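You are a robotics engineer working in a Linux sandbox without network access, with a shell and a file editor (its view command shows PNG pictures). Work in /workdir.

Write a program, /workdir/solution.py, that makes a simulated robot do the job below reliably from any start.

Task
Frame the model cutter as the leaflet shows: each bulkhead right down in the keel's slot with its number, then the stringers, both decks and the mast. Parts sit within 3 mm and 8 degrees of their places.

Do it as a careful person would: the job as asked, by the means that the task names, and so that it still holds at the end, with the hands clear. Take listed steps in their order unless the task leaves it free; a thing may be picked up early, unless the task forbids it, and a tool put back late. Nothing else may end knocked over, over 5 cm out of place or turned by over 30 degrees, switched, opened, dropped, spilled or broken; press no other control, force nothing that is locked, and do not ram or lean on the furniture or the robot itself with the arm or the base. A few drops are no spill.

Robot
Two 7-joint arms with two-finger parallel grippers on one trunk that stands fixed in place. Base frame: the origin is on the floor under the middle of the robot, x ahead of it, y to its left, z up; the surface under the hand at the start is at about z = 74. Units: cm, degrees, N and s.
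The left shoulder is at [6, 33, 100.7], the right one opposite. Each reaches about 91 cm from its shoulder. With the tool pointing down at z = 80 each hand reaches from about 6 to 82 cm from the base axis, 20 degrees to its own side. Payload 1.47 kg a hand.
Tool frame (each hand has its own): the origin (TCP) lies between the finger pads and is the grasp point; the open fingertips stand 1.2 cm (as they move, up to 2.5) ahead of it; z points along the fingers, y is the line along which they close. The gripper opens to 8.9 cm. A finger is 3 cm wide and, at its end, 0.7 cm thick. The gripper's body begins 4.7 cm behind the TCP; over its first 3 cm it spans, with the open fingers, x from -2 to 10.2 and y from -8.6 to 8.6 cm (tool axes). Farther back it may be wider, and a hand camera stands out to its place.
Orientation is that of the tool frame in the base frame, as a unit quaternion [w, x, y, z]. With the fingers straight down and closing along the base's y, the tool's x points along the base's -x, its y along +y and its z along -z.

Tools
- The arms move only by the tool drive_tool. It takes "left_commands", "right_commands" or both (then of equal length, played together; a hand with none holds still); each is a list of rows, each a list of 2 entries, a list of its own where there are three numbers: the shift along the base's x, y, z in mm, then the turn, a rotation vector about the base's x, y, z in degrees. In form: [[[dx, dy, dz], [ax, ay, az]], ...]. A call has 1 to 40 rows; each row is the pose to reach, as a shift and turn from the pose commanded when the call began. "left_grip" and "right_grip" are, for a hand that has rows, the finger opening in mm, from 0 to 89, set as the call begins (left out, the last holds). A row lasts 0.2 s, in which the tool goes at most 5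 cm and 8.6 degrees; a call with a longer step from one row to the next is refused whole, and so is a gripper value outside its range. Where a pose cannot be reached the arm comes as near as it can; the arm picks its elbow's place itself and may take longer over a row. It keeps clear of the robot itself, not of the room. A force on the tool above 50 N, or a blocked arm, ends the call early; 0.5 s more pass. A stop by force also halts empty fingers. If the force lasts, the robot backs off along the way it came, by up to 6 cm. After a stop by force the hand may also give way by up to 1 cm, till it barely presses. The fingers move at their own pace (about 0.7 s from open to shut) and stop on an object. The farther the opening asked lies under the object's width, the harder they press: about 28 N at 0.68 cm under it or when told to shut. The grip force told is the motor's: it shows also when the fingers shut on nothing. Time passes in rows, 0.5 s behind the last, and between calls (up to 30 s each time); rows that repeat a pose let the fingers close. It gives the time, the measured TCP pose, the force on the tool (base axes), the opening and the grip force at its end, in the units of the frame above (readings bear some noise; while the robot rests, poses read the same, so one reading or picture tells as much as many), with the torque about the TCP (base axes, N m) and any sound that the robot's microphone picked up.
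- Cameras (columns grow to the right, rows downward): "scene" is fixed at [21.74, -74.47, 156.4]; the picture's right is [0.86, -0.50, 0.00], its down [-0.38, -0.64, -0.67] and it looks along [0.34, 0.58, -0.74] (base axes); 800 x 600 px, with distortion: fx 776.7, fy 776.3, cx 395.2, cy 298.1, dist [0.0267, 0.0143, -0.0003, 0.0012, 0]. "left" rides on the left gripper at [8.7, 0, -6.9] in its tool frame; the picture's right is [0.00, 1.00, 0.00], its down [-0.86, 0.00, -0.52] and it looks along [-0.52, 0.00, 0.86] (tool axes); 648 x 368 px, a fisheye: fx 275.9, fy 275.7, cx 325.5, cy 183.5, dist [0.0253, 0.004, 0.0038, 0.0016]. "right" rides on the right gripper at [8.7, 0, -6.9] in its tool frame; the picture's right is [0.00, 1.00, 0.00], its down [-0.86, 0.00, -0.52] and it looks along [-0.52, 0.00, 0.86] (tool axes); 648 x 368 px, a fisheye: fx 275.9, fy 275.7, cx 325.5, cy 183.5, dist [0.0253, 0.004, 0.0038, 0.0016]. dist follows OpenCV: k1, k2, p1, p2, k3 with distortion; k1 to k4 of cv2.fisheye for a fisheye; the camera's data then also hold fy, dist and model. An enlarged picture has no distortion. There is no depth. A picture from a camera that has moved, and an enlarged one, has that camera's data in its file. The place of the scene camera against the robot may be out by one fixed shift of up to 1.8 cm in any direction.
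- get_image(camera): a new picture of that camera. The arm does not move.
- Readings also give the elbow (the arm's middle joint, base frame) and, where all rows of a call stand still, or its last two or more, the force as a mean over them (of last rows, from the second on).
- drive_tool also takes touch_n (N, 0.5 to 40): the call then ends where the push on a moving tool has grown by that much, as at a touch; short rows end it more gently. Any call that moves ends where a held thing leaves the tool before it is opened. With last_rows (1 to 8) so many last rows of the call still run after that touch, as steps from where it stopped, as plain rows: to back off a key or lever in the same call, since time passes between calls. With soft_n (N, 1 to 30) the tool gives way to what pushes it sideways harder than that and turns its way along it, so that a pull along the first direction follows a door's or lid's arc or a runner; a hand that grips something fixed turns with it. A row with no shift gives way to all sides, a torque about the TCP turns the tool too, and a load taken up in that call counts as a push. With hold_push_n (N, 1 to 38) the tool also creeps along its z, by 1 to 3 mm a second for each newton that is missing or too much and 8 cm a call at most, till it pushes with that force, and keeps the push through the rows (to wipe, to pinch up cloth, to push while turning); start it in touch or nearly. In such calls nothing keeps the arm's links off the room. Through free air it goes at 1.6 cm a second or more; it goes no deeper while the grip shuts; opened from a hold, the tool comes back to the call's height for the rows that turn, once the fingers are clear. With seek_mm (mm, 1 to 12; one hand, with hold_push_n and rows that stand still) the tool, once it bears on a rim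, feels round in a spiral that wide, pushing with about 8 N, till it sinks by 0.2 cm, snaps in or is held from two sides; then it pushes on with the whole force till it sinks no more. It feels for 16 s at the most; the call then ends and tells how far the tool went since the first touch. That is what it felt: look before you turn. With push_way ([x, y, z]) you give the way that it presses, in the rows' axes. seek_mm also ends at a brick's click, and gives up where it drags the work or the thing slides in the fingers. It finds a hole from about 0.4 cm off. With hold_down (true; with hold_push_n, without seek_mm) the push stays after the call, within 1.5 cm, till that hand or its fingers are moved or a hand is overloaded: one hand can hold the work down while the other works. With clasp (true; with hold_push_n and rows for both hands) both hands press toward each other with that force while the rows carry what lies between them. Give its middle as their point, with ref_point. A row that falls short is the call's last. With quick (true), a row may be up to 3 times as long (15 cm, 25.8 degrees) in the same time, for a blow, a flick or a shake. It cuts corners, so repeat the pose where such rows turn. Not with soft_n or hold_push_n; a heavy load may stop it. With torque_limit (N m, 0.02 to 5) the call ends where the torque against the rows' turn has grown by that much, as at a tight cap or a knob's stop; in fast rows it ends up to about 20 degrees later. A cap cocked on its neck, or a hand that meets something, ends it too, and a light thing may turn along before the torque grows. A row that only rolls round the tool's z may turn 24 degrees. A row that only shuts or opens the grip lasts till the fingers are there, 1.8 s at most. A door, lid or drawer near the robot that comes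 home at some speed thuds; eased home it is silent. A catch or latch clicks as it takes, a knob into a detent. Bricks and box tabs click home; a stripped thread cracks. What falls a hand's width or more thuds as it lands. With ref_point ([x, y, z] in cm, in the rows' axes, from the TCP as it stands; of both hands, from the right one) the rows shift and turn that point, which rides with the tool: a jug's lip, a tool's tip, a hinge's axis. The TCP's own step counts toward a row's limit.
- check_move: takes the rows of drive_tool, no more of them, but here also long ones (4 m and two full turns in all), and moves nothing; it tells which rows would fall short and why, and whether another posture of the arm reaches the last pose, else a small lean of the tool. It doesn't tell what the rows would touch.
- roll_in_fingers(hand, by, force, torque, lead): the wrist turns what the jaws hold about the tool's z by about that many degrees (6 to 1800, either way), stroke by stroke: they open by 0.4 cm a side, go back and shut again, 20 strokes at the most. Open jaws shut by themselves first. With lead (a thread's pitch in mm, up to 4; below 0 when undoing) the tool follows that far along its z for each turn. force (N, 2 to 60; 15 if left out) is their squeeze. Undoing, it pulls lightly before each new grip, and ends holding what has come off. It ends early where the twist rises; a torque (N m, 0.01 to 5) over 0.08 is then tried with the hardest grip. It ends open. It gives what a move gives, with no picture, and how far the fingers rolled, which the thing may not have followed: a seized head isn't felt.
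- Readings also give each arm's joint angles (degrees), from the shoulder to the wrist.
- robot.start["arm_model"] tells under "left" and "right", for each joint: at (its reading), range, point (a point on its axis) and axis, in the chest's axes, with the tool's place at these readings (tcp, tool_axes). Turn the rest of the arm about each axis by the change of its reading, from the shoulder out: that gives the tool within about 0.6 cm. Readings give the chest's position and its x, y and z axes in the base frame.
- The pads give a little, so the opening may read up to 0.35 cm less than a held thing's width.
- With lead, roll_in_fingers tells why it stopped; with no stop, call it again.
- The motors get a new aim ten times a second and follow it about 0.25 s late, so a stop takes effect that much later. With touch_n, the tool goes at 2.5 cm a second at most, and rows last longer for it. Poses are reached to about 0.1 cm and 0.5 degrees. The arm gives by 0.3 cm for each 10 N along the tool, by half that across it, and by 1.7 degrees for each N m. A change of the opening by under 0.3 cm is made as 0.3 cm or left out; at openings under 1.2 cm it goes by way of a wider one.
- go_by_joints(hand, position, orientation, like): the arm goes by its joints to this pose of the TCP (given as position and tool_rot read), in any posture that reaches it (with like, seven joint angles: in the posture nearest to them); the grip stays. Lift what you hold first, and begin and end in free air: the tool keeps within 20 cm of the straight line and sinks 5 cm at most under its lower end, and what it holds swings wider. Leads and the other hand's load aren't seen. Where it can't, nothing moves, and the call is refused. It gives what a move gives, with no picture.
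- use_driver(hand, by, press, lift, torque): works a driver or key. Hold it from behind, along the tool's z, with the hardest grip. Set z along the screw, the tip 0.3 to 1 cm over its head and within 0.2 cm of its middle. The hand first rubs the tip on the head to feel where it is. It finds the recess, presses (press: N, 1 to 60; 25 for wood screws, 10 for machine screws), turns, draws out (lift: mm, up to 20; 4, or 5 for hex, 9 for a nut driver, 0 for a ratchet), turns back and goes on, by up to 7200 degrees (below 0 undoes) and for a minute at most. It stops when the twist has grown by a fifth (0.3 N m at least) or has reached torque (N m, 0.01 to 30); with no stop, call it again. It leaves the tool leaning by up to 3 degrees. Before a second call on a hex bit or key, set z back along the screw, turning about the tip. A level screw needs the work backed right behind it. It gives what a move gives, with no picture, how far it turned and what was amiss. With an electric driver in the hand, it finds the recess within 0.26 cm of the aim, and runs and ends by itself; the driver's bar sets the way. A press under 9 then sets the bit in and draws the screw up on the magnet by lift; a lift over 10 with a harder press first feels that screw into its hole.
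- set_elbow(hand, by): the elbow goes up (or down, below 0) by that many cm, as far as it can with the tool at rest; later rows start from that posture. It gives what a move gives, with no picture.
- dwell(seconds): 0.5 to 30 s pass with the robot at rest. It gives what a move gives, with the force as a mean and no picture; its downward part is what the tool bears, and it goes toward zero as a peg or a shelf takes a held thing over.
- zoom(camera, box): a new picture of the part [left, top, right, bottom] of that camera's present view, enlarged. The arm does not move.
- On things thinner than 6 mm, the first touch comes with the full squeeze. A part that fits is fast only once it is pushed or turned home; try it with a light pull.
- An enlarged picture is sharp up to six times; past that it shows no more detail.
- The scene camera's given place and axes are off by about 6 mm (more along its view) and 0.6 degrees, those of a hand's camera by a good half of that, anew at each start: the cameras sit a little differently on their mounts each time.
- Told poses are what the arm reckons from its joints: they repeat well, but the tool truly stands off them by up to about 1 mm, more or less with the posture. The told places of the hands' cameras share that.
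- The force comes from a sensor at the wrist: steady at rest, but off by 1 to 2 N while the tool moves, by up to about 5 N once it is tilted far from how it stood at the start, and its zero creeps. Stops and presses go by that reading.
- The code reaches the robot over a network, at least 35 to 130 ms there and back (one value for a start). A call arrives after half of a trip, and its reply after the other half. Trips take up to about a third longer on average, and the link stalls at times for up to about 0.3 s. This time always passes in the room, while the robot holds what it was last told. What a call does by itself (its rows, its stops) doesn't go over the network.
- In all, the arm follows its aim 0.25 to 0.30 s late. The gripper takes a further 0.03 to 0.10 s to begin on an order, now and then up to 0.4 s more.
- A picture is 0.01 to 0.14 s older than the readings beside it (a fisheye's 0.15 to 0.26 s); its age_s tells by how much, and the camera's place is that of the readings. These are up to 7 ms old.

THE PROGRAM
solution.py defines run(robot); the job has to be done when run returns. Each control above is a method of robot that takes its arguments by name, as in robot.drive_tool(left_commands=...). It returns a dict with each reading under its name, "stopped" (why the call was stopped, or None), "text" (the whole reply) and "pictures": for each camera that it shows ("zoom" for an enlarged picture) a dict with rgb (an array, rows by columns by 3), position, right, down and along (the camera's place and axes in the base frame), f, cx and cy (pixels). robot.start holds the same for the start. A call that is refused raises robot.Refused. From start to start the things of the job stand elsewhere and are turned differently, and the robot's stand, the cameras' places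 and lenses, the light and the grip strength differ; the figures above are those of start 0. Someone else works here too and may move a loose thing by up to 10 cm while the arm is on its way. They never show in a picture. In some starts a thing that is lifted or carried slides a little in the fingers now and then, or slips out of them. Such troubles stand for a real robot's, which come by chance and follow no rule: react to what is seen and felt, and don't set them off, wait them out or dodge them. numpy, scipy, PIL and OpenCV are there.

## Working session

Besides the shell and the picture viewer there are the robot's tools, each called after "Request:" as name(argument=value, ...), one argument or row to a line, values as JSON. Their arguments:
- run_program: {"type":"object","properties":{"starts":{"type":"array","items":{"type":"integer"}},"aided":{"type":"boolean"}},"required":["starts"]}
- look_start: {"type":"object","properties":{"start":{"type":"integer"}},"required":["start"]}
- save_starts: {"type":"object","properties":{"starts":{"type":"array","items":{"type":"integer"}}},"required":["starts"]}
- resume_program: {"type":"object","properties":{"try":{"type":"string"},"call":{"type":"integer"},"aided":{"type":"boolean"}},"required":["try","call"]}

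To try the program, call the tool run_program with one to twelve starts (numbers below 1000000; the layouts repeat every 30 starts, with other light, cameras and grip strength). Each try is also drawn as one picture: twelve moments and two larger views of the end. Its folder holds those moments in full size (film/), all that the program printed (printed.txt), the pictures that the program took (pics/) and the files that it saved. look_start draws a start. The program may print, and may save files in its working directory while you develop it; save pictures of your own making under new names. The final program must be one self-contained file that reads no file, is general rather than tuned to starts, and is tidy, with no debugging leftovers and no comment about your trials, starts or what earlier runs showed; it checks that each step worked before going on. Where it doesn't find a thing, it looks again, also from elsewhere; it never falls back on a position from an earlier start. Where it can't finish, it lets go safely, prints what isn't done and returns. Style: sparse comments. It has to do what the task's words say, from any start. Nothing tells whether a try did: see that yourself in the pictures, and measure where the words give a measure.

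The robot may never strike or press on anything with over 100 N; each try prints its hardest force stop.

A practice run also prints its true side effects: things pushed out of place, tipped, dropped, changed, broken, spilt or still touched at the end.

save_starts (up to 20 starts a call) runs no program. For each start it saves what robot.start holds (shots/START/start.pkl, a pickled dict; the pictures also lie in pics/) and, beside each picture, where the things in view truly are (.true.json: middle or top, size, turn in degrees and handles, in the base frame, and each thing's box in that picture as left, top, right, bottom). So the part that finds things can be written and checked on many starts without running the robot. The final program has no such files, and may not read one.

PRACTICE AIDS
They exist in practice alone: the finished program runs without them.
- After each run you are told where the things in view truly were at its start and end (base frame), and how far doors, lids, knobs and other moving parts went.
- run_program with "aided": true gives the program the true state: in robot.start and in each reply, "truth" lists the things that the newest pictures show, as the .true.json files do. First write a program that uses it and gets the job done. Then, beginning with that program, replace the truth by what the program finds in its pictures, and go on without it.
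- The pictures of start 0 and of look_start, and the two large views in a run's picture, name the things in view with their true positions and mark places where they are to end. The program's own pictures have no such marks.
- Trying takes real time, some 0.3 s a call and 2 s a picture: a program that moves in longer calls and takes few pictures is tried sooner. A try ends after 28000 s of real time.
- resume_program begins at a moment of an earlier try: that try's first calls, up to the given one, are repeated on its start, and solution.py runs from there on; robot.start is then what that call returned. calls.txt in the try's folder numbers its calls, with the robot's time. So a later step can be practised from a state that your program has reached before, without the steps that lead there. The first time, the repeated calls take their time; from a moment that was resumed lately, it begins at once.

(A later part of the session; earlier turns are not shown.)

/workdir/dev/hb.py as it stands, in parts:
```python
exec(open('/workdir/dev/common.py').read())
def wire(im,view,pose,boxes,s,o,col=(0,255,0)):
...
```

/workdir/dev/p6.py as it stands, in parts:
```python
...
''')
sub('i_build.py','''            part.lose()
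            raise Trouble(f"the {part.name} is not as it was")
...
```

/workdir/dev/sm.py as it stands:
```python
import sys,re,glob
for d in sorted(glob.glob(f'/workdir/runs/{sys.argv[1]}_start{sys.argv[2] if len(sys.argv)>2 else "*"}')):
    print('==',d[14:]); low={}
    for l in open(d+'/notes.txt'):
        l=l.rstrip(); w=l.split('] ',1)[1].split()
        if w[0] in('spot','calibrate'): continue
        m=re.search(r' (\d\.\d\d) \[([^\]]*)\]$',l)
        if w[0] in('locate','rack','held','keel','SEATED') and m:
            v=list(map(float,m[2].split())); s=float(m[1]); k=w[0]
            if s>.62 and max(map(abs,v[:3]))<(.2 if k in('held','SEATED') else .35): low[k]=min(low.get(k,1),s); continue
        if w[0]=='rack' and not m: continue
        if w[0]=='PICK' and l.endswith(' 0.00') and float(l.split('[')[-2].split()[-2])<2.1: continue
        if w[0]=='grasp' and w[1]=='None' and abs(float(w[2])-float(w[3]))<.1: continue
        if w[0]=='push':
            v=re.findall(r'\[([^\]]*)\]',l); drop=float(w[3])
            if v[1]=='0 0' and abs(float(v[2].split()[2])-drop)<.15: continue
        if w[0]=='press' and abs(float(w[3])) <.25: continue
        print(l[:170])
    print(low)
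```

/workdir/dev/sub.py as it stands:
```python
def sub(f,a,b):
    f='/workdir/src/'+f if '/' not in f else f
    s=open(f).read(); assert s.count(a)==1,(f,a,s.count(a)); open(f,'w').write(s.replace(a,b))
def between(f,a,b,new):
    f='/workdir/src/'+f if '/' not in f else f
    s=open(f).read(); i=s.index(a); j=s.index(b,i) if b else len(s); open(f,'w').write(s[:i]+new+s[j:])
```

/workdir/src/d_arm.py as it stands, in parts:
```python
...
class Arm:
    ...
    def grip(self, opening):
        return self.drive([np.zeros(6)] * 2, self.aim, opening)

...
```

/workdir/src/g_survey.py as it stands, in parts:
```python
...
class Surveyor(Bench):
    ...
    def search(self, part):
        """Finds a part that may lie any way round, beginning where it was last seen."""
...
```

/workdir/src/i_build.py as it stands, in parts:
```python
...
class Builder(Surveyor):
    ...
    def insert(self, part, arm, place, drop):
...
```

Request:
run_program(
  starts=[32,35,36,40,41,43,45,46,47,50,52,56],
)

```text
start 32: the program ran to its end; ended at 930 s after 439 calls; force stops 0; side effects: none; picture: runs/026_start32/film.png
truly, at the start (base frame, cm): cutter keel middle [53.1, -13.8, 78.6], turned -91.0 degrees; number one bulkhead middle [27.5, -13.4, 77.6], turned -102.0 degrees; number two bulkhead middle [36.9, -15.4, 78.1], turned -102.0 degrees; number three bulkhead middle [34.6, -2.8, 78.0], turned -102.0 degrees; number four bulkhead middle [29.7, -25.9, 78.0], turned -102.0 degrees; number five bulkhead middle [34.4, -26.9, 78.0], turned -102.0 degrees; number six bulkhead middle [29.9, -1.8, 78.0], turned -102.0 degrees; number seven bulkhead middle [39.3, -3.8, 77.9], turned -102.0 degrees; number eight bulkhead middle [25.0, -24.9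, 78.1], turned -102.0 degrees; number nine bulkhead middle [32.2, -14.4, 77.5], turned -102.0 degrees; stringer middle [58.4, 17.6, 74.7], turned -40.0 degrees; stringer middle [46.6, -42.7, 74.7], turned 19.0 degrees; pointed fore deck middle [30.6, 16.2, 74.9], turned -61.0 degrees; blunt aft deck middle [28.4, -44.2, 74.9], turned 122.0 degrees; wooden mast middle [33.0, -34.0, 82.3], turned 78.0 degrees; cutter leaflet middle [76.5, -17.0, 87.3], turned -92.0 degrees
truly, at the end (base frame, cm): cutter keel middle [53.1, -13.8, 78.6], turned -91.0 degrees; number one bulkhead middle [53.6, 2.2, 80.4], turned -2.0 degrees; number two bulkhead middle [53.5, -1.8, 80.4], turned -1.0 degrees; number three bulkhead middle [53.4, -5.8, 80.0], turned 178.0 degrees; number four bulkhead middle [53.3, -9.8, 80.0], turned -2.0 degrees; number five bulkhead middle [53.2, -13.8, 80.0], turned -2.0 degrees; number six bulkhead middle [53.1, -17.8, 80.0], turned 178.0 degrees; number seven bulkhead middle [53.0, -21.8, 80.0], turned 178.0 degrees; number eight bulkhead middle [52.9, -25.7, 80.5], turned -2.0 degrees; number nine bulkhead middle [52.8, -29.8, 80.4], turned 179.0 degrees; stringer middle [56.0, -13.9, 83.2], turned -91.0 degrees; stringer middle [50.4, -13.7, 83.2], turned -91.0 degrees; pointed fore deck middle [53.5, 1.2, 84.1], turned -91.0 degrees; blunt aft deck middle [52.8, -28.4, 84.1], turned -92.0 degrees; wooden mast middle [53.2, -11.8, 88.5], turned 178.0 degrees; funnel middle [31.3, 47.7, 76.7], turned 90.0 degrees
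the cutter is framed
97 pics 95 s cpu

start 35: the program ran to its end; ended at 883 s after 429 calls; force stops 0; side effects: none; picture: runs/026_start35/film.png
truly, at the start (base frame, cm): cutter keel middle [56.0, -10.9, 78.6], turned -92.0 degrees; number one bulkhead middle [31.4, -4.1, 77.6], turned -99.0 degrees; number two bulkhead middle [40.9, -5.5, 78.1], turned -99.0 degrees; number three bulkhead middle [38.0, 6.9, 78.0], turned -99.0 degrees; number four bulkhead middle [34.3, -16.5, 78.0], turned -99.0 degrees; number five bulkhead middle [39.0, -17.2, 78.0], turned -99.0 degrees; number six bulkhead middle [33.2, 7.6, 78.0], turned -99.0 degrees; number seven bulkhead middle [42.7, 6.1, 77.9], turned -99.0 degrees; number eight bulkhead middle [29.6, -15.7, 78.1], turned -99.0 degrees; number nine bulkhead middle [36.1, -4.8, 77.5], turned -99.0 degrees; stringer middle [58.5, 17.3, 74.7], turned -17.0 degrees; stringer middle [64.4, -40.7, 74.7], turned 169.0 degrees; pointed fore deck middle [41.9, 20.7, 74.9], turned -144.0 degrees; blunt aft deck middle [37.3, -35.8, 74.9], turned -59.0 degrees; wooden mast middle [37.9, -24.3, 82.3], turned 81.0 degrees; mast middle [44.4, 29.8, 80.5], turned -90.0 degrees
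truly, at the end (base frame, cm): cutter keel middle [56.0, -10.9, 78.6], turned -92.0 degrees; number one bulkhead middle [56.5, 5.1, 80.4], turned 178.0 degrees; number two bulkhead middle [56.4, 1.1, 80.4], turned 178.0 degrees; number three bulkhead middle [56.3, -2.9, 80.0], turned 178.0 degrees; number four bulkhead middle [56.2, -6.9, 80.0], turned -2.0 degrees; number five bulkhead middle [56.1, -10.9, 80.0], turned -2.0 degrees; number six bulkhead middle [55.9, -14.9, 80.0], turned 178.0 degrees; number seven bulkhead middle [55.8, -18.9, 80.0], turned 178.0 degrees; number eight bulkhead middle [55.7, -22.9, 80.5], turned -2.0 degrees; number nine bulkhead middle [55.6, -26.8, 80.4], turned -2.0 degrees; stringer middle [58.9, -11.0, 83.2], turned -92.0 degrees; stringer middle [53.3, -10.6, 83.2], turned 88.0 degrees; pointed fore deck middle [56.5, 4.1, 84.1], turned -92.0 degrees; blunt aft deck middle [55.6, -25.5, 84.1], turned -92.0 degrees; wooden mast middle [56.1, -8.9, 88.5], turned -179.0 degrees; funnel middle [36.3, 52.7, 76.7], turned 90.0 degrees
the cutter is framed
91 pics 90 s cpu

start 36: the program ran to its end; ended at 1004 s after 466 calls; force stops 0; side effects: none; picture: runs/026_start36/film.png
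truly, at the start (base frame, cm): cutter keel middle [61.8, -15.8, 78.6], turned -90.0 degrees; number one bulkhead middle [37.3, -14.1, 77.6], turned -85.0 degrees; number two bulkhead middle [46.9, -13.3, 78.1], turned -85.0 degrees; number three bulkhead middle [41.1, -2.0, 78.0], turned -85.0 degrees; number four bulkhead middle [43.1, -25.5, 78.0], turned -85.0 degrees; number five bulkhead middle [47.9, -25.1, 78.0], turned -85.0 degrees; number six bulkhead middle [36.3, -2.4, 78.0], turned -85.0 degrees; number seven bulkhead middle [45.9, -1.6, 77.9], turned -85.0 degrees; number eight bulkhead middle [38.3, -25.9, 78.1], turned -85.0 degrees; number nine bulkhead middle [42.1, -13.7, 77.5], turned -85.0 degrees; stringer middle [57.4, 14.5, 74.7], turned -155.0 degrees; stringer middle [60.5, -45.6, 74.7], turned -149.0 degrees; pointed fore deck middle [41.4, 14.6, 74.9], turned 0.0 degrees; blunt aft deck middle [44.5, -42.9, 74.9], turned -109.0 degrees; wooden mast middle [48.5, -32.2, 82.3], turned 95.0 degrees; mast middle [49.4, 24.8, 80.5], turned -90.0 degrees
truly, at the end (base frame, cm): cutter keel middle [61.8, -15.8, 78.6], turned -90.0 degrees; number one bulkhead middle [61.9, 0.2, 80.4], turned 180.0 degrees; number two bulkhead middle [61.9, -3.8, 80.4], turned 180.0 degrees; number three bulkhead middle [61.9, -7.8, 80.0], turned 180.0 degrees; number four bulkhead middle [61.8, -11.8, 80.0], turned 0.0 degrees; number five bulkhead middle [61.8, -15.8, 80.0], turned 0.0 degrees; number six bulkhead middle [61.8, -19.8, 80.0], turned 180.0 degrees; number seven bulkhead middle [61.8, -23.8, 80.0], turned 0.0 degrees; number eight bulkhead middle [61.8, -27.8, 80.5], turned 180.0 degrees; number nine bulkhead middle [61.8, -31.8, 80.4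], turned 0.0 degrees; stringer middle [64.6, -15.8, 83.2], turned -90.0 degrees; stringer middle [59.0, -15.7, 83.2], turned 90.0 degrees; pointed fore deck middle [61.9, -0.9, 84.1], turned -90.0 degrees; blunt aft deck middle [61.8, -30.5, 84.1], turned -90.0 degrees; wooden mast middle [61.8, -13.8, 88.5], turned 180.0 degrees; funnel middle [41.3, 47.7, 76.7], turned 90.0 degrees
the cutter is framed
97 pics 105 s cpu

start 40: the program ran to its end; ended at 1132 s after 519 calls; force stops 0; side effects: none; picture: runs/026_start40/film.png
truly, at the start (base frame, cm): cutter keel middle [56.9, -9.9, 78.6], turned -92.0 degrees; number one bulkhead middle [31.2, -10.9, 77.6], turned -97.0 degrees; number two bulkhead middle [40.7, -12.0, 78.1], turned -97.0 degrees; number three bulkhead middle [37.4, 0.3, 78.0], turned -97.0 degrees; number four bulkhead middle [34.5, -23.2, 78.0], turned -97.0 degrees; number five bulkhead middle [39.3, -23.7, 78.0], turned -97.0 degrees; number six bulkhead middle [32.6, 0.9, 78.0], turned -97.0 degrees; number seven bulkhead middle [42.1, -0.3, 77.9], turned -97.0 degrees; number eight bulkhead middle [29.7, -22.6, 78.1], turned -97.0 degrees; number nine bulkhead middle [35.9, -11.4, 77.5], turned -97.0 degrees; stringer middle [55.4, 21.4, 74.7], turned 26.0 degrees; stringer middle [63.3, -41.9, 74.7], turned -175.0 degrees; pointed fore deck middle [39.2, 16.2, 74.9], turned -120.0 degrees; blunt aft deck middle [39.4, -39.5, 74.9], turned 112.0 degrees; wooden mast middle [38.4, -30.9, 82.3], turned 83.0 degrees; mast middle [44.4, 29.8, 80.5], turned -90.0 degrees
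truly, at the end (base frame, cm): cutter keel middle [56.9, -9.9, 78.6], turned -92.0 degrees; number one bulkhead middle [57.4, 6.0, 80.4], turned -2.0 degrees; number two bulkhead middle [57.3, 2.0, 80.4], turned -2.0 degrees; number three bulkhead middle [57.2, -1.9, 80.0], turned 178.0 degrees; number four bulkhead middle [57.0, -5.9, 80.0], turned -2.0 degrees; number five bulkhead middle [56.9, -9.9, 80.0], turned -2.0 degrees; number six bulkhead middle [56.8, -13.9, 80.0], turned 178.0 degrees; number seven bulkhead middle [56.6, -17.9, 80.0], turned 178.0 degrees; number eight bulkhead middle [56.5, -21.9, 80.5], turned -2.0 degrees; number nine bulkhead middle [56.4, -25.9, 80.4], turned -2.0 degrees; stringer middle [54.1, -10.0, 83.2], turned 88.0 degrees; stringer middle [59.7, -9.9, 83.2], turned -92.0 degrees; pointed fore deck middle [57.5, 4.9, 84.1], turned -92.0 degrees; blunt aft deck middle [56.5, -24.6, 84.1], turned -92.0 degrees; wooden mast middle [57.0, -7.9, 88.5], turned 178.0 degrees; funnel middle [36.3, 52.7, 76.7], turned 90.0 degrees
the cutter is framed
108 pics 125 s cpu

start 41: the program ran to its end; ended at 1068 s after 504 calls; force stops 0; side effects: none; picture: runs/026_start41/film.png
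truly, at the start (base frame, cm): cutter keel middle [61.8, -12.2, 78.6], turned -96.0 degrees; number one bulkhead middle [35.2, -10.2, 77.6], turned -97.0 degrees; number two bulkhead middle [44.8, -11.3, 78.1], turned -97.0 degrees; number three bulkhead middle [41.4, 1.0, 78.0], turned -97.0 degrees; number four bulkhead middle [38.7, -22.5, 78.0], turned -97.0 degrees; number five bulkhead middle [43.4, -23.0, 78.0], turned -97.0 degrees; number six bulkhead middle [36.6, 1.5, 78.0], turned -97.0 degrees; number seven bulkhead middle [46.1, 0.4, 77.9], turned -97.0 degrees; number eight bulkhead middle [33.9, -21.9, 78.1], turned -97.0 degrees; number nine bulkhead middle [40.0, -10.8, 77.5], turned -97.0 degrees; stringer middle [58.1, 15.4, 74.7], turned 6.0 degrees; stringer middle [68.5, -40.3, 74.7], turned 1.0 degrees; pointed fore deck middle [38.7, 16.7, 74.9], turned 154.0 degrees; blunt aft deck middle [40.4, -38.6, 74.9], turned 99.0 degrees; wooden mast middle [42.6, -30.2, 82.3], turned 83.0 degrees; mast middle [49.4, 29.8, 80.5], turned -90.0 degrees
truly, at the end (base frame, cm): cutter keel middle [61.8, -12.2, 78.6], turned -96.0 degrees; number one bulkhead middle [63.6, 3.7, 80.4], turned 174.0 degrees; number two bulkhead middle [63.1, -0.3, 80.4], turned 174.0 degrees; number three bulkhead middle [62.7, -4.3, 80.0], turned 174.0 degrees; number four bulkhead middle [62.3, -8.2, 80.0], turned -7.0 degrees; number five bulkhead middle [61.8, -12.2, 80.0], turned -7.0 degrees; number six bulkhead middle [61.4, -16.2, 80.0], turned 174.0 degrees; number seven bulkhead middle [61.0, -20.1, 80.0], turned 174.0 degrees; number eight bulkhead middle [60.5, -24.1, 80.5], turned -6.0 degrees; number nine bulkhead middle [60.1, -28.1, 80.4], turned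 -6.0 degrees; stringer middle [64.6, -12.5, 83.2], turned 84.0 degrees; stringer middle [59.1, -11.8, 83.2], turned -96.0 degrees; pointed fore deck middle [63.5, 2.6, 84.1], turned -96.0 degrees; blunt aft deck middle [60.3, -26.8, 84.1], turned -96.0 degrees; wooden mast middle [62.3, -10.2, 88.5], turned 173.0 degrees; safety goggles middle [15.0, -65.0, 98.7], turned -180.0 degrees
the second stringer was not as it had been
the cutter is framed
106 pics 124 s cpu

start 43: the program ran to its end; ended at 971 s after 480 calls; force stops 0; side effects: none; picture: runs/026_start43/film.png
truly, at the start (base frame, cm): cutter keel middle [57.7, -8.3, 78.6], turned 89.0 degrees; number one bulkhead middle [31.8, -11.8, 77.6], turned -80.0 degrees; number two bulkhead middle [41.3, -10.1, 78.1], turned -80.0 degrees; number three bulkhead middle [34.4, 0.6, 78.0], turned -80.0 degrees; number four bulkhead middle [38.6, -22.6, 78.0], turned -80.0 degrees; number five bulkhead middle [43.4, -21.7, 78.0], turned -80.0 degrees; number six bulkhead middle [29.7, -0.2, 78.0], turned -80.0 degrees; number seven bulkhead middle [39.2, 1.5, 77.9], turned -80.0 degrees; number eight bulkhead middle [33.9, -23.5, 78.1], turned -80.0 degrees; number nine bulkhead middle [36.5, -11.0, 77.5], turned -80.0 degrees; stringer middle [50.6, 21.4, 74.7], turned -161.0 degrees; stringer middle [48.5, -39.7, 74.7], turned -160.0 degrees; pointed fore deck middle [33.6, 22.3, 74.9], turned 165.0 degrees; blunt aft deck middle [31.5, -38.2, 74.9], turned -76.0 degrees; wooden mast middle [44.6, -28.8, 82.3], turned 100.0 degrees; mast middle [44.4, 29.8, 80.5], turned -90.0 degrees
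truly, at the end (base frame, cm): cutter keel middle [57.7, -8.3, 78.6], turned 89.0 degrees; number one bulkhead middle [57.3, -24.3, 80.4], turned 179.0 degrees; number two bulkhead middle [57.4, -20.2, 80.4], turned -1.0 degrees; number three bulkhead middle [57.5, -16.3, 80.0], turned 178.0 degrees; number four bulkhead middle [57.6, -12.3, 80.0], turned -2.0 degrees; number five bulkhead middle [57.7, -8.3, 80.0], turned -2.0 degrees; number six bulkhead middle [57.8, -4.3, 80.0], turned 178.0 degrees; number seven bulkhead middle [57.9, -0.3, 80.0], turned 178.0 degrees; number eight bulkhead middle [58.0, 3.7, 80.5], turned -1.0 degrees; number nine bulkhead middle [58.1, 7.7, 80.4], turned -2.0 degrees; stringer middle [60.5, -8.3, 83.2], turned -91.0 degrees; stringer middle [54.9, -8.0, 83.2], turned 89.0 degrees; pointed fore deck middle [57.3, -23.1, 84.1], turned 89.0 degrees; blunt aft deck middle [58.1, 6.5, 84.1], turned 89.0 degrees; wooden mast middle [57.7, -10.3, 88.5], turned 170.0 degrees; funnel middle [36.3, 52.7, 76.7], turned 90.0 degrees
the cutter is framed
108 pics 108 s cpu

start 45: the program ran to its end; ended at 939 s after 440 calls; force stops 0; side effects: none; picture: runs/026_start45/film.png
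truly, at the start (base frame, cm): cutter keel middle [57.2, -12.2, 78.6], turned -95.0 degrees; number one bulkhead middle [31.1, -14.8, 77.6], turned -91.0 degrees; number two bulkhead middle [40.7, -15.0, 78.1], turned -91.0 degrees; number three bulkhead middle [36.2, -3.1, 78.0], turned -91.0 degrees; number four bulkhead middle [35.6, -26.7, 78.0], turned -91.0 degrees; number five bulkhead middle [40.4, -26.8, 78.0], turned -91.0 degrees; number six bulkhead middle [31.4, -3.0, 78.0], turned -91.0 degrees; number seven bulkhead middle [41.0, -3.2, 77.9], turned -91.0 degrees; number eight bulkhead middle [30.8, -26.6, 78.1], turned -91.0 degrees; number nine bulkhead middle [35.9, -14.9, 77.5], turned -91.0 degrees; stringer middle [60.0, 18.9, 74.7], turned 9.0 degrees; stringer middle [59.6, -40.5, 74.7], turned 1.0 degrees; pointed fore deck middle [38.2, 11.6, 74.9], turned 147.0 degrees; blunt aft deck middle [34.5, -42.8, 74.9], turned 3.0 degrees; wooden mast middle [40.3, -34.0, 82.3], turned 89.0 degrees; bulkhead rack middle [35.9, -16.4, 75.7], turned -91.0 degrees
truly, at the end (base frame, cm): cutter keel middle [57.2, -12.2, 78.6], turned -95.0 degrees; number one bulkhead middle [58.6, 3.8, 80.4], turned -5.0 degrees; number two bulkhead middle [58.3, -0.2, 80.4], turned -5.0 degrees; number three bulkhead middle [57.9, -4.2, 80.0], turned 175.0 degrees; number four bulkhead middle [57.6, -8.2, 80.0], turned -5.0 degrees; number five bulkhead middle [57.2, -12.2, 80.0], turned -5.0 degrees; number six bulkhead middle [56.9, -16.1, 80.0], turned 175.0 degrees; number seven bulkhead middle [56.5, -20.1, 80.0], turned 175.0 degrees; number eight bulkhead middle [56.2, -24.1, 80.5], turned -5.0 degrees; number nine bulkhead middle [55.8, -28.1,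 80.4], turned 175.0 degrees; stringer middle [60.0, -12.4, 83.2], turned 85.0 degrees; stringer middle [54.5, -11.9, 83.2], turned -95.0 degrees; pointed fore deck middle [58.6, 2.7, 84.1], turned -95.0 degrees; blunt aft deck middle [56.0, -26.8, 84.1], turned -95.0 degrees; wooden mast middle [57.4, -10.1, 88.5], turned 175.0 degrees; funnel middle [36.3, 52.7, 76.7], turned 90.0 degrees
the cutter is framed
95 pics 96 s cpu

start 46: the program ran to its end; ended at 644 s after 298 calls; force stops 0; side effects: none; picture: runs/026_start46/film.png
truly, at the start (base frame, cm): cutter keel middle [51.6, -16.7, 78.6], turned -88.0 degrees; number one bulkhead middle [25.9, -14.5, 77.6], turned -92.0 degrees; number two bulkhead middle [35.5, -14.9, 78.1], turned -92.0 degrees; number three bulkhead middle [31.1, -2.9, 78.0], turned -92.0 degrees; number four bulkhead middle [30.3, -26.5, 78.0], turned -92.0 degrees; number five bulkhead middle [35.1, -26.7, 78.0], turned -92.0 degrees; number six bulkhead middle [26.3, -2.8, 78.0], turned -92.0 degrees; number seven bulkhead middle [35.8, -3.1, 77.9], turned -92.0 degrees; number eight bulkhead middle [25.5, -26.3, 78.1], turned -92.0 degrees; number nine bulkhead middle [30.7, -14.7, 77.5], turned -92.0 degrees; stringer middle [42.0, 17.0, 74.7], turned -11.0 degrees; stringer middle [49.4, -44.2, 74.7], turned 0.0 degrees; pointed fore deck middle [26.5, 12.4, 74.9], turned -174.0 degrees; blunt aft deck middle [27.0, -41.2, 74.9], turned -97.0 degrees; wooden mast middle [34.8, -33.8, 82.3], turned 88.0 degrees; mast middle [39.4, 24.8, 80.5], turned -90.0 degrees
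truly, at the end (base frame, cm): cutter keel middle [51.6, -16.7, 78.6], turned -88.0 degrees; number one bulkhead middle [51.0, -0.7, 80.4], turned -178.0 degrees; number two bulkhead middle [51.1, -4.7, 80.4], turned -177.0 degrees; number three bulkhead middle [51.3, -8.7, 80.0], turned -178.0 degrees; number four bulkhead middle [51.5, -12.7, 80.0], turned 2.0 degrees; number five bulkhead middle [32.1, -26.3, 76.5], turned -92.0 degrees; number six bulkhead middle [51.8, -20.7, 80.0], turned 2.0 degrees; number seven bulkhead middle [52.0, -24.7, 80.0], turned 2.0 degrees; number eight bulkhead middle [52.1, -28.7, 80.5], turned -178.0 degrees; number nine bulkhead middle [52.3, -32.7, 80.4], turned 2.0 degrees; stringer middle [42.0, 17.0, 74.7], turned -11.0 degrees; stringer middle [49.4, -44.2, 74.7], turned 0.0 degrees; pointed fore deck middle [26.5, 12.4, 74.9], turned -174.0 degrees; blunt aft deck middle [27.0, -41.2, 74.9], turned -97.0 degrees; wooden mast middle [34.8, -33.9, 82.3], turned 88.0 degrees; bulkhead rack middle [30.6, -16.2, 75.7], turned -92.0 degrees
the bulkhead 5 was not lifted: stopped in row 8 (right hand): the held thing left the tool; the commanded pose is now the measured one
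the bulkhead 5 has to wait for the other bulkheads
^
  File "solution.py", line 2074, in build
    self.fit_part(part)
    ~~~~~~~~~~~~~^^^^^^
  File "solution.py", line 2043, in fit_part
    self.advance(part)
    ~~~~~~~~~~~~^^^^^^
  File "solution.py", line 2016, in advance
    return self.pick(part, *way)
           ~~~~~~~~~^^^^^^^^^^^^
  File "solution.py", line 1802, in pick
    if not (self.locate(arm, part) and self.grasp(arm, part, grip)):
                                       ~~~~~~~~~~^^^^^^^^^^^^^^^^^
  File "solution.py", line 1783, in grasp
    for opening in [grip.width - 0.7] * (grip.width > 2) + [0]:
                   ~~~~~~~~~~~~~~~~~~~^~~~~~~~~~~~~~~~~~
TypeError: can't multiply sequence by non-int of type 'numpy.bool'

67 pics 102 s cpu

start 47: the program ran to its end; ended at 940 s after 442 calls; force stops 0; side effects: none; picture: runs/026_start47/film.png
truly, at the start (base frame, cm): cutter keel middle [61.9, -11.6, 78.6], turned -86.0 degrees; number one bulkhead middle [35.0, -10.1, 77.6], turned -90.0 degrees; number two bulkhead middle [44.6, -10.1, 78.1], turned -90.0 degrees; number three bulkhead middle [39.8, 1.7, 78.0], turned -90.0 degrees; number four bulkhead middle [39.8, -21.9, 78.0], turned -90.0 degrees; number five bulkhead middle [44.6, -21.9, 78.0], turned -90.0 degrees; number six bulkhead middle [35.0, 1.7, 78.0], turned -90.0 degrees; number seven bulkhead middle [44.6, 1.7, 77.9], turned -90.0 degrees; number eight bulkhead middle [35.0, -21.9, 78.1], turned -90.0 degrees; number nine bulkhead middle [39.8, -10.1, 77.5], turned -90.0 degrees; stringer middle [71.2, 15.8, 74.7], turned 167.0 degrees; stringer middle [56.3, -40.2, 74.7], turned 14.0 degrees; pointed fore deck middle [40.3, 17.0, 74.9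], turned -6.0 degrees; blunt aft deck middle [38.2, -39.4, 74.9], turned 0.0 degrees; wooden mast middle [44.6, -29.1, 82.3], turned 90.0 degrees; bulkhead rack middle [39.8, -11.6, 75.7], turned -90.0 degrees
truly, at the end (base frame, cm): cutter keel middle [61.9, -11.6, 78.6], turned -86.0 degrees; number one bulkhead middle [61.0, 4.4, 80.4], turned -177.0 degrees; number two bulkhead middle [61.2, 0.4, 80.4], turned -176.0 degrees; number three bulkhead middle [61.5, -3.6, 80.0], turned -176.0 degrees; number four bulkhead middle [61.7, -7.6, 80.0], turned 4.0 degrees; number five bulkhead middle [62.0, -11.6, 80.0], turned 4.0 degrees; number six bulkhead middle [62.2, -15.6, 80.0], turned -176.0 degrees; number seven bulkhead middle [62.4, -19.6, 80.0], turned 4.0 degrees; number eight bulkhead middle [62.7, -23.6, 80.5], turned -176.0 degrees; number nine bulkhead middle [63.0, -27.6, 80.4], turned 4.0 degrees; stringer middle [59.2, -11.9, 83.2], turned 93.0 degrees; stringer middle [64.8, -11.4, 83.2], turned 93.0 degrees; pointed fore deck middle [61.1, 3.3, 84.1], turned -87.0 degrees; blunt aft deck middle [62.9, -26.3, 84.1], turned -86.0 degrees; wooden mast middle [61.8, -9.6, 88.5], turned -132.0 degrees; safety goggles middle [15.0, -65.0, 98.7], turned -180.0 degrees
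the cutter is framed
94 pics 93 s cpu

start 50: the program ran to its end; ended at 1028 s after 502 calls; force stops 0; side effects: none; picture: runs/026_start50/film.png
truly, at the start (base frame, cm): cutter keel middle [58.5, -14.3, 78.6], turned -91.0 degrees; number one bulkhead middle [32.8, -10.3, 77.6], turned -100.0 degrees; number two bulkhead middle [42.3, -12.0, 78.1], turned -100.0 degrees; number three bulkhead middle [39.7, 0.5, 78.0], turned -100.0 degrees; number four bulkhead middle [35.4, -22.7, 78.0], turned -100.0 degrees; number five bulkhead middle [40.1, -23.6, 78.0], turned -100.0 degrees; number six bulkhead middle [35.0, 1.3, 78.0], turned -100.0 degrees; number seven bulkhead middle [44.4, -0.4, 77.9], turned -100.0 degrees; number eight bulkhead middle [30.7, -21.9, 78.1], turned -100.0 degrees; number nine bulkhead middle [37.6, -11.1, 77.5], turned -100.0 degrees; stringer middle [64.9, 19.2, 74.7], turned -9.0 degrees; stringer middle [52.3, -46.3, 74.7], turned -19.0 degrees; pointed fore deck middle [40.1, 14.4, 74.9], turned 44.0 degrees; blunt aft deck middle [35.7, -42.9, 74.9], turned -86.0 degrees; wooden mast middle [38.8, -30.7, 82.3], turned 80.0 degrees; mast middle [44.4, 24.8, 80.5], turned -90.0 degrees
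truly, at the end (base frame, cm): cutter keel middle [58.5, -14.3, 78.6], turned -91.0 degrees; number one bulkhead middle [58.9, 1.7, 80.4], turned 179.0 degrees; number two bulkhead middle [58.8, -2.3, 80.4], turned 179.0 degrees; number three bulkhead middle [58.7, -6.3, 80.0], turned 179.0 degrees; number four bulkhead middle [58.6, -10.3, 80.0], turned -1.0 degrees; number five bulkhead middle [58.5, -14.3, 80.0], turned -1.0 degrees; number six bulkhead middle [58.5, -18.3, 80.0], turned 179.0 degrees; number seven bulkhead middle [58.4, -22.3, 80.0], turned -1.0 degrees; number eight bulkhead middle [58.3, -26.3, 80.5], turned 179.0 degrees; number nine bulkhead middle [58.2, -30.3, 80.4], turned -1.0 degrees; stringer middle [55.8, -14.3, 83.2], turned -91.0 degrees; stringer middle [61.4, -14.3, 83.2], turned -91.0 degrees; pointed fore deck middle [58.8, 0.6, 84.1], turned -91.0 degrees; blunt aft deck middle [58.3, -29.0, 84.1], turned -91.0 degrees; wooden mast middle [58.6, -12.2, 88.5], turned 179.0 degrees; funnel middle [36.3, 47.7, 76.7], turned 90.0 degrees
the first stringer was not lifted: stopped in row 12 (left hand): the held thing left the tool; the commanded pose is now the measured one
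the cutter is framed
103 pics 115 s cpu

start 52: the program ran to its end; ended at 1083 s after 520 calls; force stops 0; side effects: none; picture: runs/026_start52/film.png
truly, at the start (base frame, cm): cutter keel middle [66.3, -21.4, 78.6], turned -86.0 degrees; number one bulkhead middle [42.9, -16.4, 77.6], turned -94.0 degrees; number two bulkhead middle [52.5, -17.1, 78.1], turned -94.0 degrees; number three bulkhead middle [48.5, -5.0, 78.0], turned -94.0 degrees; number four bulkhead middle [46.8, -28.5, 78.0], turned -94.0 degrees; number five bulkhead middle [51.6, -28.9, 78.0], turned -94.0 degrees; number six bulkhead middle [43.7, -4.6, 78.0], turned -94.0 degrees; number seven bulkhead middle [53.3, -5.3, 77.9], turned -94.0 degrees; number eight bulkhead middle [42.0, -28.2, 78.1], turned -94.0 degrees; number nine bulkhead middle [47.7, -16.7, 77.5], turned -94.0 degrees; stringer middle [71.1, 12.8, 74.7], turned 136.0 degrees; stringer middle [68.9, -48.4, 74.7], turned 173.0 degrees; pointed fore deck middle [52.2, 8.7, 74.9], turned -42.0 degrees; blunt aft deck middle [39.6, -44.7, 74.9], turned -161.0 degrees; wooden mast middle [51.1, -36.0, 82.3], turned 86.0 degrees; mast middle [54.4, 19.8, 80.5], turned -90.0 degrees
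truly, at the end (base frame, cm): cutter keel middle [66.3, -21.4, 78.6], turned -86.0 degrees; number one bulkhead middle [65.1, -5.5, 80.4], turned -176.0 degrees; number two bulkhead middle [65.4, -9.5, 80.4], turned -176.0 degrees; number three bulkhead middle [65.7, -13.4, 80.0], turned -176.0 degrees; number four bulkhead middle [66.0, -17.4, 80.0], turned -174.0 degrees; number five bulkhead middle [66.3, -21.4, 80.0], turned -176.0 degrees; number six bulkhead middle [66.6, -25.4, 80.0], turned 4.0 degrees; number seven bulkhead middle [66.9, -29.4, 80.0], turned 4.0 degrees; number eight bulkhead middle [67.2, -33.4, 80.5], turned -176.0 degrees; number nine bulkhead middle [67.5, -37.4, 80.4], turned 4.0 degrees; stringer middle [69.1, -21.3, 83.2], turned 94.0 degrees; stringer middle [63.5, -21.7, 83.2], turned -86.0 degrees; pointed fore deck middle [65.2, -6.6, 84.1], turned -86.0 degrees; blunt aft deck middle [67.4, -36.1, 84.1], turned -86.0 degrees; wooden mast middle [66.1, -19.5, 88.5], turned -118.0 degrees; funnel middle [46.3, 42.7, 76.7], turned 90.0 degrees
the robot refused a move: it found no way there; nothing moved
the cutter is framed
111 pics 125 s cpu

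start 56: the program ran to its end; ended at 1082 s after 514 calls; force stops 0; side effects: none; picture: runs/026_start56/film.png
truly, at the start (base frame, cm): cutter keel middle [54.5, -16.5, 78.6], turned -87.0 degrees; number one bulkhead middle [32.1, -10.0, 77.6], turned -94.0 degrees; number two bulkhead middle [41.7, -10.6, 78.1], turned -94.0 degrees; number three bulkhead middle [37.6, 1.5, 78.0], turned -94.0 degrees; number four bulkhead middle [36.1, -22.1, 78.0], turned -94.0 degrees; number five bulkhead middle [40.9, -22.4, 78.0], turned -94.0 degrees; number six bulkhead middle [32.8, 1.8, 78.0], turned -94.0 degrees; number seven bulkhead middle [42.4, 1.2, 77.9], turned -94.0 degrees; number eight bulkhead middle [31.3, -21.8, 78.1], turned -94.0 degrees; number nine bulkhead middle [36.9, -10.3, 77.5], turned -94.0 degrees; stringer middle [51.3, 11.9, 74.7], turned 170.0 degrees; stringer middle [45.2, -44.7, 74.7], turned 20.0 degrees; pointed fore deck middle [31.3, 17.7, 74.9], turned -169.0 degrees; blunt aft deck middle [28.5, -40.5, 74.9], turned 123.0 degrees; wooden mast middle [40.5, -29.5, 82.3], turned 86.0 degrees; mast middle [44.2, 24.8, 80.5], turned -90.0 degrees
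truly, at the end (base frame, cm): cutter keel middle [54.5, -16.5, 78.6], turned -87.0 degrees; number one bulkhead middle [53.7, -0.5, 80.4], turned -177.0 degrees; number two bulkhead middle [53.9, -4.5, 80.4], turned -177.0 degrees; number three bulkhead middle [54.1, -8.5, 80.0], turned -177.0 degrees; number four bulkhead middle [54.3, -12.5, 80.0], turned 3.0 degrees; number five bulkhead middle [54.5, -16.5, 80.0], turned 3.0 degrees; number six bulkhead middle [54.7, -20.5, 80.0], turned 3.0 degrees; number seven bulkhead middle [54.9, -24.5, 80.0], turned 3.0 degrees; number eight bulkhead middle [55.2, -28.5, 80.5], turned -177.0 degrees; number nine bulkhead middle [55.4, -32.5, 80.4], turned 3.0 degrees; stringer middle [51.8, -16.6, 83.2], turned -87.0 degrees; stringer middle [57.3, -16.3, 83.2], turned 93.0 degrees; pointed fore deck middle [53.8, -1.6, 84.1], turned -87.0 degrees; blunt aft deck middle [55.3, -31.1, 84.1], turned -87.0 degrees; wooden mast middle [54.4, -14.5, 88.5], turned -177.0 degrees; funnel middle [31.3, 47.7, 76.7], turned 90.0 degrees
the right arm did not get to its goal
the first stringer was not as it had been
the cutter is framed
116 pics 145 s cpu
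```

```bash
cd /workdir; cat > /tmp/ed.py <<'E'
import sys; sys.path.insert(0,'/workdir/dev')
from sub import *
sub('i_build.py','for opening in [grip.width - 0.7] * (grip.width > 2) + [0]:','for opening in (grip.width - 0.7, 0) if grip.width > 2 else (0,):')
E
python3 /tmp/ed.py; for s in 43 35 40; do echo == $s; grep -A3 "stringer" runs/026_start$s/notes.txt | grep -v "spot\|^--\|deck\|mast" | cut -c1-150; done
```

```text
== 43
[66 617] PICK first stringer right 0.67 0.80 [2 0 2.63 0 180 0] 0.00
[67 627] locate first stringer 0.95 [0.04 -0.17 -0 0.05 0.03 -0.07]
[67 635] grasp False 0.80 0.80 [0.02 0.03 -0.07 -0.07 0.14 0.05] [0.2 0 0.4]
[68 644] held first stringer 0.84 [-0 -0.02 -0 0 -0.09 -0.07]
[68 644]   keel 0.95 [0.04 0.03 -0.05 -0 -0.01 -0.03]
[69 648] held first stringer 0.92 [0.15 -0.01 0.13 0.04 0.1 -0.05]
[69 648]   keel 0.90 [-0.02 0.01 -0 -0.02 -0 -0.02]
[69 654]   push [0 0] 0.00 [0.07 0 -0.14 -0 0.08 0.09] [-0.4 0.4 0.7] True
[70 660] SEATED first stringer 0.88 [0.21 0.01 -0.01 0.05 0.14 0.16]
[70 660] PICK second stringer left 0.67 0.80 [2 0 2.63 0 180 0] 0.00
[71 674] locate second stringer 0.77 [0.08 0.02 0 0 -0.02 -0.32]
[71 682] grasp False 0.80 0.80 [0.04 0.03 -0.1 0.02 -0.14 -0.12] [0.3 0.3 -0.3]
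[72 690] held second stringer 0.87 [-0 0 0.01 -0.01 -0.07 0.06]
[72 690]   keel 0.93 [0.05 -0.05 0.02 0.05 -0.01 -0.18]
[73 694] held second stringer 0.91 [-0 0 0.01 -0 -0.07 0.02]
[73 694]   keel 0.89 [0.01 0.01 0.01 -0.03 0.01 0.01]
[73 700]   push [0 0] 0.00 [-0.04 -0.11 -0.09 -0.47 0.07 -0.05] [-0.1 1.1 5.8] False
[74 706] SEATED second stringer 0.85 [0 -0.01 0 0.04 -0.04 -0.06]
[75 716] SEATED first stringer 0.87 [0.18 -0.04 -0.01 0.05 0.06 0]
[75 716] SEATED second stringer 0.71 [0.02 -0.01 -0.01 0.07 0.02 -0.16]
[76 735] grasp False 2.80 2.80 [0.03 0.01 -0.08 0.15 0.26 0.12] [0 0.4 0.6]
[85 814] SEATED first stringer 0.88 [0.18 -0.04 -0.01 0.05 0.06 0.01]
[85 814] SEATED second stringer 0.68 [0.02 -0.01 -0.01 0.08 0.01 -0.15]
[106 962] SEATED first stringer 0.87 [0.18 -0.04 -0.01 0.04 0.05 -0.03]
[106 962] SEATED second stringer 0.78 [0.06 -0.01 -0.01 0.06 0.03 -0.14]
== 35
[59 604] PICK first stringer right 2.00 0.80 [-6 0 2.63 180 0 0] 0.00
[60 614] locate first stringer 0.98 [-0.07 0.07 -0 -0 0 0.18]
[60 622] grasp False 0.80 0.80 [-0.03 0.01 -0.12 -0 -0 -0.09] [-0.2 -0.3 0.7]
[61 631] held first stringer 0.77 [0 -0.04 0.01 -0 -0.04 -0.04]
[61 631]   keel 0.95 [0.05 0.07 -0.01 0.02 -0.03 0.05]
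[62 635] held first stringer 0.83 [0.19 -0.04 -0.08 -0 -0.46 -0.05]
[62 635]   keel 0.87 [-0.02 0.02 0 0 0 0.01]
[62 648] short None [1.81 2.24 -0.71 0.04 0.21 0.01] [56.2 0.3 1.3 108.3 -20.7 60.4 -115.6]
[64 648] measure first stringer 0.94 0.94 [0.02 -0.07 0.02 0.02 0.02 -0.34] (0.80 49) (0.98 171) [-0 -0.03 0.01 0.47 -0.02 -0.12]
[65 657] held first stringer 0.77 [-0 -0 0 0 -0.06 0.03]
[65 657]   keel 0.96 [-0.02 -0.01 -0.01 0.01 -0 0]
[66 661] held first stringer 0.85 [0.1 0 -0.03 -0 -0.29 0.01]
[66 661]   keel 0.86 [0.01 -0.01 0.02 0 0 0]
[66 666]   push [0 0] 0.00 [-0.11 0.02 -0.02 -0.12 0.23 0.06] [-0.6 -0.4 0.9] True
[67 672] SEATED first stringer 0.89 [-0.19 -0.02 -0.01 -0.06 -0.13 0.05]
[67 672] PICK second stringer left 0.67 0.80 [-2 0 2.63 180 0 0] 0.00
[68 685] locate second stringer 0.87 [0.04 -0 -0 -0 -0 -0.23]
[68 693] grasp False 0.80 0.80 [0 -0.01 -0.05 0.11 -0.01 -0.1] [-0.1 -0.1 -0.3]
[69 702] held second stringer 0.88 [0.15 0.01 0.02 0.01 0.01 0.12]
[69 702]   keel 0.98 [0.04 -0.03 -0.02 -0.01 -0.01 -0.36]
[70 706] held second stringer 0.84 [0 0.01 0 0.01 0.02 0.07]
[70 706]   keel 0.97 [-0.02 -0.02 0.03 0 -0 0.04]
[70 711]   push [0 0] 0.00 [0.04 0.12 -0.08 0.23 -0.08 0.05] [-0.1 0.3 5.9] False
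[71 717] SEATED second stringer 0.86 [0.01 0.01 -0.01 -0.03 -0.15 -0.08]
[72 726] SEATED first stringer 0.85 [-0.2 0.03 -0.02 0.17 -0.02 -0.1]
[72 726] SEATED second stringer 0.74 [0.03 0.01 -0.01 0.07 0.09 0.01]
[73 743] grasp False 2.80 2.80 [0.01 0 -0.09 -0 0.09 -0.08] [-0.4 -0.5 0.4]
[82 822] SEATED first stringer 0.84 [-0.17 0.03 -0.01 0.16 -0 -0.07]
[82 822] SEATED second stringer 0.72 [0.03 0.01 -0.01 0.07 0.08 -0]
[89 871] SEATED first stringer 0.78 [-0.17 0.03 -0.01 0.15 -0 -0.07]
[89 871] SEATED second stringer 0.82 [0 0.04 -0.04 0.27 -0.16 -0.16]
== 40
[76 821] PICK first stringer left 0.67 0.80 [-2 0 2.63 180 0 0] 0.00
[77 836] locate first stringer 0.86 [-0.16 -0.05 0 0 0.04 -0.13]
[77 845] grasp False 0.80 0.80 [-0.03 0.03 -0.12 0.14 -0.12 0.14] [-0.1 -0.5 -0.1]
[78 853] held first stringer 0.81 [0.1 0 0.02 -0 -0.04 0.03]
[78 853]   keel 0.96 [-0.09 0.1 -0.02 0.09 0 -0.18]
[79 858] held first stringer 0.80 [-0.05 0.02 0.38 -0.01 -0.07 0.07]
[79 858]   keel 0.97 [-0.01 0 0 0.01 -0.02 -0.01]
[81 870] measure first stringer 0.95 0.92 [0.18 -0.1 -0.05 -0.05 -0.09 0.26] (0.83 59) (0.67 171) [-0.05 -0.01 -0.02 0.41 -0.05 0.02]
[82 884] held first stringer 0.80 [0 0.01 0.01 0.01 -0.11 0.04]
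[82 884]   keel 0.95 [0.02 0.02 -0.01 0.01 -0 0]
[83 888] held first stringer 0.92 [0.15 0.03 0.5 -0.01 -0 0.02]
[83 888]   keel 0.97 [-0.02 -0.01 0 0.02 -0.01 0.01]
[83 894]   push [0 0] 0.00 [0.04 -0.03 -0 -0.21 0.06 -0.13] [-0.5 -0.5 0.7] True
[84 900] SEATED first stringer 0.91 [0.1 -0.04 -0.01 -0.02 -0.09 -0.24]
[84 900] PICK second stringer right 0.67 0.80 [2 0 2.63 0 180 0] 0.00
[85 915] locate second stringer 0.98 [-0.11 0.04 -0 -0 0.01 -0.03]
[85 924] grasp False 0.80 0.80 [-0.03 0.01 -0.1 -0.11 -0.11 0.12] [-1 0.5 -1.1]
[86 934] held second stringer 0.69 [0 -0.06 0 -0.01 -0.02 -0.07]
[86 934]   keel 0.96 [0.14 0 -0.01 -0.1 -0.02 0.18]
[87 938] held second stringer 0.75 [0.05 -0.05 0.06 -0.01 0.03 -0.14]
[87 938]   keel 0.95 [0 -0.01 -0.01 0 0 0.01]
[87 944]   push [0 0] 0.00 [0.05 -0.14 -0.1 -0.43 -0.06 0.05] [-2 -0.2 6.3] False
[88 950] SEATED second stringer 0.96 [0.01 -0.03 0.01 0.08 -0.18 0.13]
[89 959] SEATED first stringer 0.87 [0.12 0.03 -0.02 0.14 0.01 -0.23]
[89 959] SEATED second stringer 0.93 [0.11 -0.05 -0.02 -0.14 -0.11 0.2]
[90 983] grasp False 2.80 2.80 [-0.01 0.01 -0.08 0.01 0.14 0.09] [0 -0.5 0.3]
[99 1065] SEATED first stringer 0.84 [0.12 0.03 -0.02 0.13 0.01 -0.22]
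[99 1065] SEATED second stringer 0.90 [0.11 -0.05 -0.02 -0.14 -0.11 0.21]
[106 1120] SEATED first stringer 0.82 [0.12 0.03 -0.02 0.13 0.01 -0.23]
[106 1120] SEATED second stringer 0.89 [0.11 -0.04 -0.02 -0.13 -0.11 0.2]
```

```bash
cd /workdir; cat > dev/se.py <<'E'
import re,glob,sys,numpy as np,collections
D=collections.defaultdict(list)
for f in sum([glob.glob(f'/workdir/runs/{r}_start*/notes.txt') for r in sys.argv[1:]],[]):
    for l in open(f):
        m=re.search(r'SEATED (.*?) (\d\.\d\d) \[(.*)\]',l)
        if m:
            k=m[1].split()[0] if 'bulk' in m[1] else m[1].split()[-1]; v=np.array(m[3].split(),float); D[k].append((float(m[2]),np.linalg.norm(v[:3]),np.linalg.norm(v[3:5]),abs(v[5])))
for k,v in D.items():
    v=np.array(v); print(k,len(v),'share',np.percentile(v[:,0],[0,2,10,50]).round(2),'dist',np.percentile(v[:,1],[50,90,98,100]).round(2),'tilt',np.percentile(v[:,2],[50,98,100]).round(1),'yaw',np.percentile(v[:,3],[50,98,100]).round(1))
E
python3 dev/se.py 026; python3 dev/sm.py 026 | grep -v "^==\|stand\|identify\|^{" | grep "short\|TROUB\|detour\|SEATED" | cut -c1-150
```

```text
bulkhead 214 share [0.71 0.78 0.82 0.87] dist [0.01 0.02 0.03 0.04] tilt [0.  0.2 0.2] yaw [0.1 0.4 0.7]
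stringer 89 share [0.64 0.64 0.7  0.79] dist [0.04 0.17 0.22 0.35] tilt [0.1 0.3 0.3] yaw [0.1 0.2 0.3]
deck 66 share [0.89 0.9  0.92 0.95] dist [0.04 0.07 0.07 0.09] tilt [0.1 0.3 0.3] yaw [0.2 0.3 0.3]
mast 24 share [0.28 0.48 0.74 0.83] dist [0.02 0.39 0.59 0.6 ] tilt [0.1 0.4 0.5] yaw [0. 0. 0.]
[62 648] short None [1.81 2.24 -0.71 0.04 0.21 0.01] [56.2 0.3 1.3 108.3 -20.7 60.4 -115.6]
[72 726] SEATED first stringer 0.85 [-0.2 0.03 -0.02 0.17 -0.02 -0.1]
[52 584] detour the robot refused a move: it found no way there; nothing moved
[72 802] short None [2.19 2.78 -0.93 -0.08 -0.01 -0.08] [44.8 14.2 13 91.2 -23.9 64.5 -114.8]
[57 646] detour the robot refused a move: it found no way there; nothing moved
[76 813] TROUBLE the second stringer was not as it had been
[78 848] short None [2.01 1.8 -0.76 -0.15 0.06 -0.06] [47 6.2 5.1 102 -19.2 57.7 -125.8]
[99 1032] SEATED mast 0.83 [0.05 0.03 0.4 0.09 -0.03 0]
[70 660] SEATED first stringer 0.88 [0.21 0.01 -0.01 0.05 0.14 0.16]
[90 858] SEATED mast 0.28 [-0.25 0.1 0.5 -0.26 -0.11 0]
[79 838] short None [3.45 4.66 -1.38 -0.18 0.09 0.14] [61.5 23.4 2.5 76.5 -21 69.6 -116.1]
[43 370] TROUBLE the bulkhead 5 was not lifted: stopped in row 8 (right hand): the held thing left the tool; the commanded pose is now the measured on
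[46 388] TROUBLE the bulkhead 5 has to wait for the other bulkheads
[66 694] SEATED first stringer 0.86 [0.25 -0.02 0.1 0.05 -0.02 -0.11]
[84 866] SEATED first stringer 0.70 [0.19 -0.08 0.28 0.1 0.01 -0.18]
[55 590] detour the robot refused a move: it found no way there; nothing moved
[69 738] TROUBLE the first stringer was not lifted: stopped in row 12 (left hand): the held thing left the tool; the commanded pose is now the measure
[69 696] short None [2.87 4.39 -1.12 0.06 0.08 0.02] [55.1 29.9 2.5 68.2 -21.4 72.1 -114]
[75 754] detour the robot refused a move: it found no way there; nothing moved
[75 757] TROUBLE the robot refused a move: it found no way there; nothing moved
[82 841] detour the robot refused a move: it found no way there; nothing moved
[26 160] short stopped (right hand): the held thing left the tool; the commanded pose is now the measured one [2.04 -0.39 -6.22 0.01 -0.23 25.45] [33.
[26 160] TROUBLE the right arm did not get to its goal
[81 780] TROUBLE the first stringer was not as it had been
[83 820] short None [1.06 1.91 -0.45 -0.16 -0.04 -0.05] [62.2 12.9 1.3 91.8 -22.1 67.7 -106.5]
[110 1047] SEATED mast 0.82 [-0.2 0.09 0.3 0.02 0.02 0]
[112 1062] SEATED mast 0.76 [-0.05 0.05 0.6 0.01 -0 -0]
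```

```bash
cd /workdir; for s in 36 40 50; do grep -B2 -A1 "detour" runs/026_start$s/notes.txt | cut -c1-150; done; sed -n '/^\[7[0-9] /p;/^\[8[0-3] /p' runs/026_start52/notes.txt | cut -c1-160; grep -i -B1 -A1 "refus" runs/026_start52/calls.txt | head -20
```

```text
[52 574] grasp False 0.50 0.51 [-0.01 0.03 -0.13 0.02 0 -0.04] [0.1 0.3 -0.2]
[52 577] PASS bulkhead 9 1.47 0.50 [0 -0 -6.76 0 0 180] [44 1.25 97 90 0 -0.03]
[52 584] detour the robot refused a move: it found no way there; nothing moved
[53 592] held bulkhead 9 0.80 [-0.06 -0.01 0.01 -0.05 0.24 0.03]
[55 579] grasp False 0.50 0.48 [0.01 -0.01 -0.12 -0.25 -0.09 0.06] [0.4 0.2 0.4]
[55 582] PASS bulkhead 9 1.47 0.50 [0 -0 -6.76 0 0 180] [44 1.25 97 90 0 0.03]
[55 590] detour the robot refused a move: it found no way there; nothing moved
[56 599] held bulkhead 9 0.95 [-0 -0.02 0 -0.06 -0.11 0.02]
[71 698] measure first stringer 0.95 0.89 [-0.1 0.07 -0 0.02 0 0.38] (0.84 67) (0.67 149) [0.02 0.01 -0.02 -0.28 0.22 0.06]
[72 707] held first stringer 0.85 [-0.05 -0 0.17 0 0.11 0.06]
[72 707]   keel 0.96 [0.01 -0 -0.01 0.01 -0.02 -0.03]
[73 711] held first stringer 0.83 [-0.2 -0.01 0.3 0.01 -0.06 -0.03]
[73 711]   keel 0.84 [0.04 -0.01 -0.02 -0.04 -0.01 0.58]
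[73 717]   push [0 0] 0.00 [0.03 -0.07 -0.18 -0.12 -0.24 -0.26] [-2.7 -0.2 6.8] False
[74 723] SEATED first stringer 0.76 [0 0.02 -0 -0.06 -0.01 0.24]
[74 723] PICK second stringer left 0.67 0.80 [2 0 2.63 0 180 0] 0.00
[75 738] locate second stringer 0.78 [0.19 -0.03 0 0 -0.03 0.28]
[75 747] grasp False 0.80 0.80 [-0.02 0.02 -0.13 0.04 0.08 0.1] [0.3 -0.2 0.4]
[75 750] PASS second stringer 0.67 0.80 [-2 0 -1.23 0 0 0] [44.06 3.3 96.99 -89.63 0 8.17]
[75 754] detour the robot refused a move: it found no way there; nothing moved
[75 757] TROUBLE the robot refused a move: it found no way there; nothing moved
[75 757] PASS second stringer 0.67 0.80 [-2 0 -1.23 0 0 0] [44.06 3.3 97.03 -89.52 -23.51 -15.45]
[76 764] held second stringer 0.53 [0.01 0.02 0 -0.02 -0.01 0.01]
[77 770] locate second stringer 0.72 [0.2 -0.14 -0 -0 0 0.09]
[77 779] grasp False 0.80 0.80 [-0.02 -0.03 -0.13 -0.08 0.06 0.01] [0.7 -0.4 0.6]
[78 795] held second stringer 0.77 [-0 0.02 0 -0 -0.06 0.06]
[78 795]   keel 0.92 [-0.06 0.03 0.01 -0.01 0.03 -0.66]
[80 802] measure second stringer 0.90 0.86 [-0.07 0.03 -0.02 0.04 0.02 0.54] (0.88 69) (0.59 143) [-0.4 0.01 -0.4 -0.3 -2.89 0.14]
[80 802] PASS second stringer 2.00 0.80 [3.59 0 3.01 -0 -140 -0] [44.13 3.37 97.28 -92.82 -69.22 -31.82]
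[81 817] held second stringer 0.93 [0 -0 0 0.01 -0.05 -0.02]
[82 822] locate second stringer 0.75 [0.07 0.08 -0.06 0.09 -0.02 0.11]
[82 830] grasp False 0.80 0.80 [-0.01 -0.02 -0.1 0.14 -0.23 0.17] [0.7 -0.5 0.7]
[82 841] detour the robot refused a move: it found no way there; nothing moved
[83 853] held second stringer 0.89 [-0 -0.03 0 0.03 -0.04 -0.02]
[83 853]   keel 0.91 [-0.08 0.04 0.02 -0.02 0.02 0.42]
```

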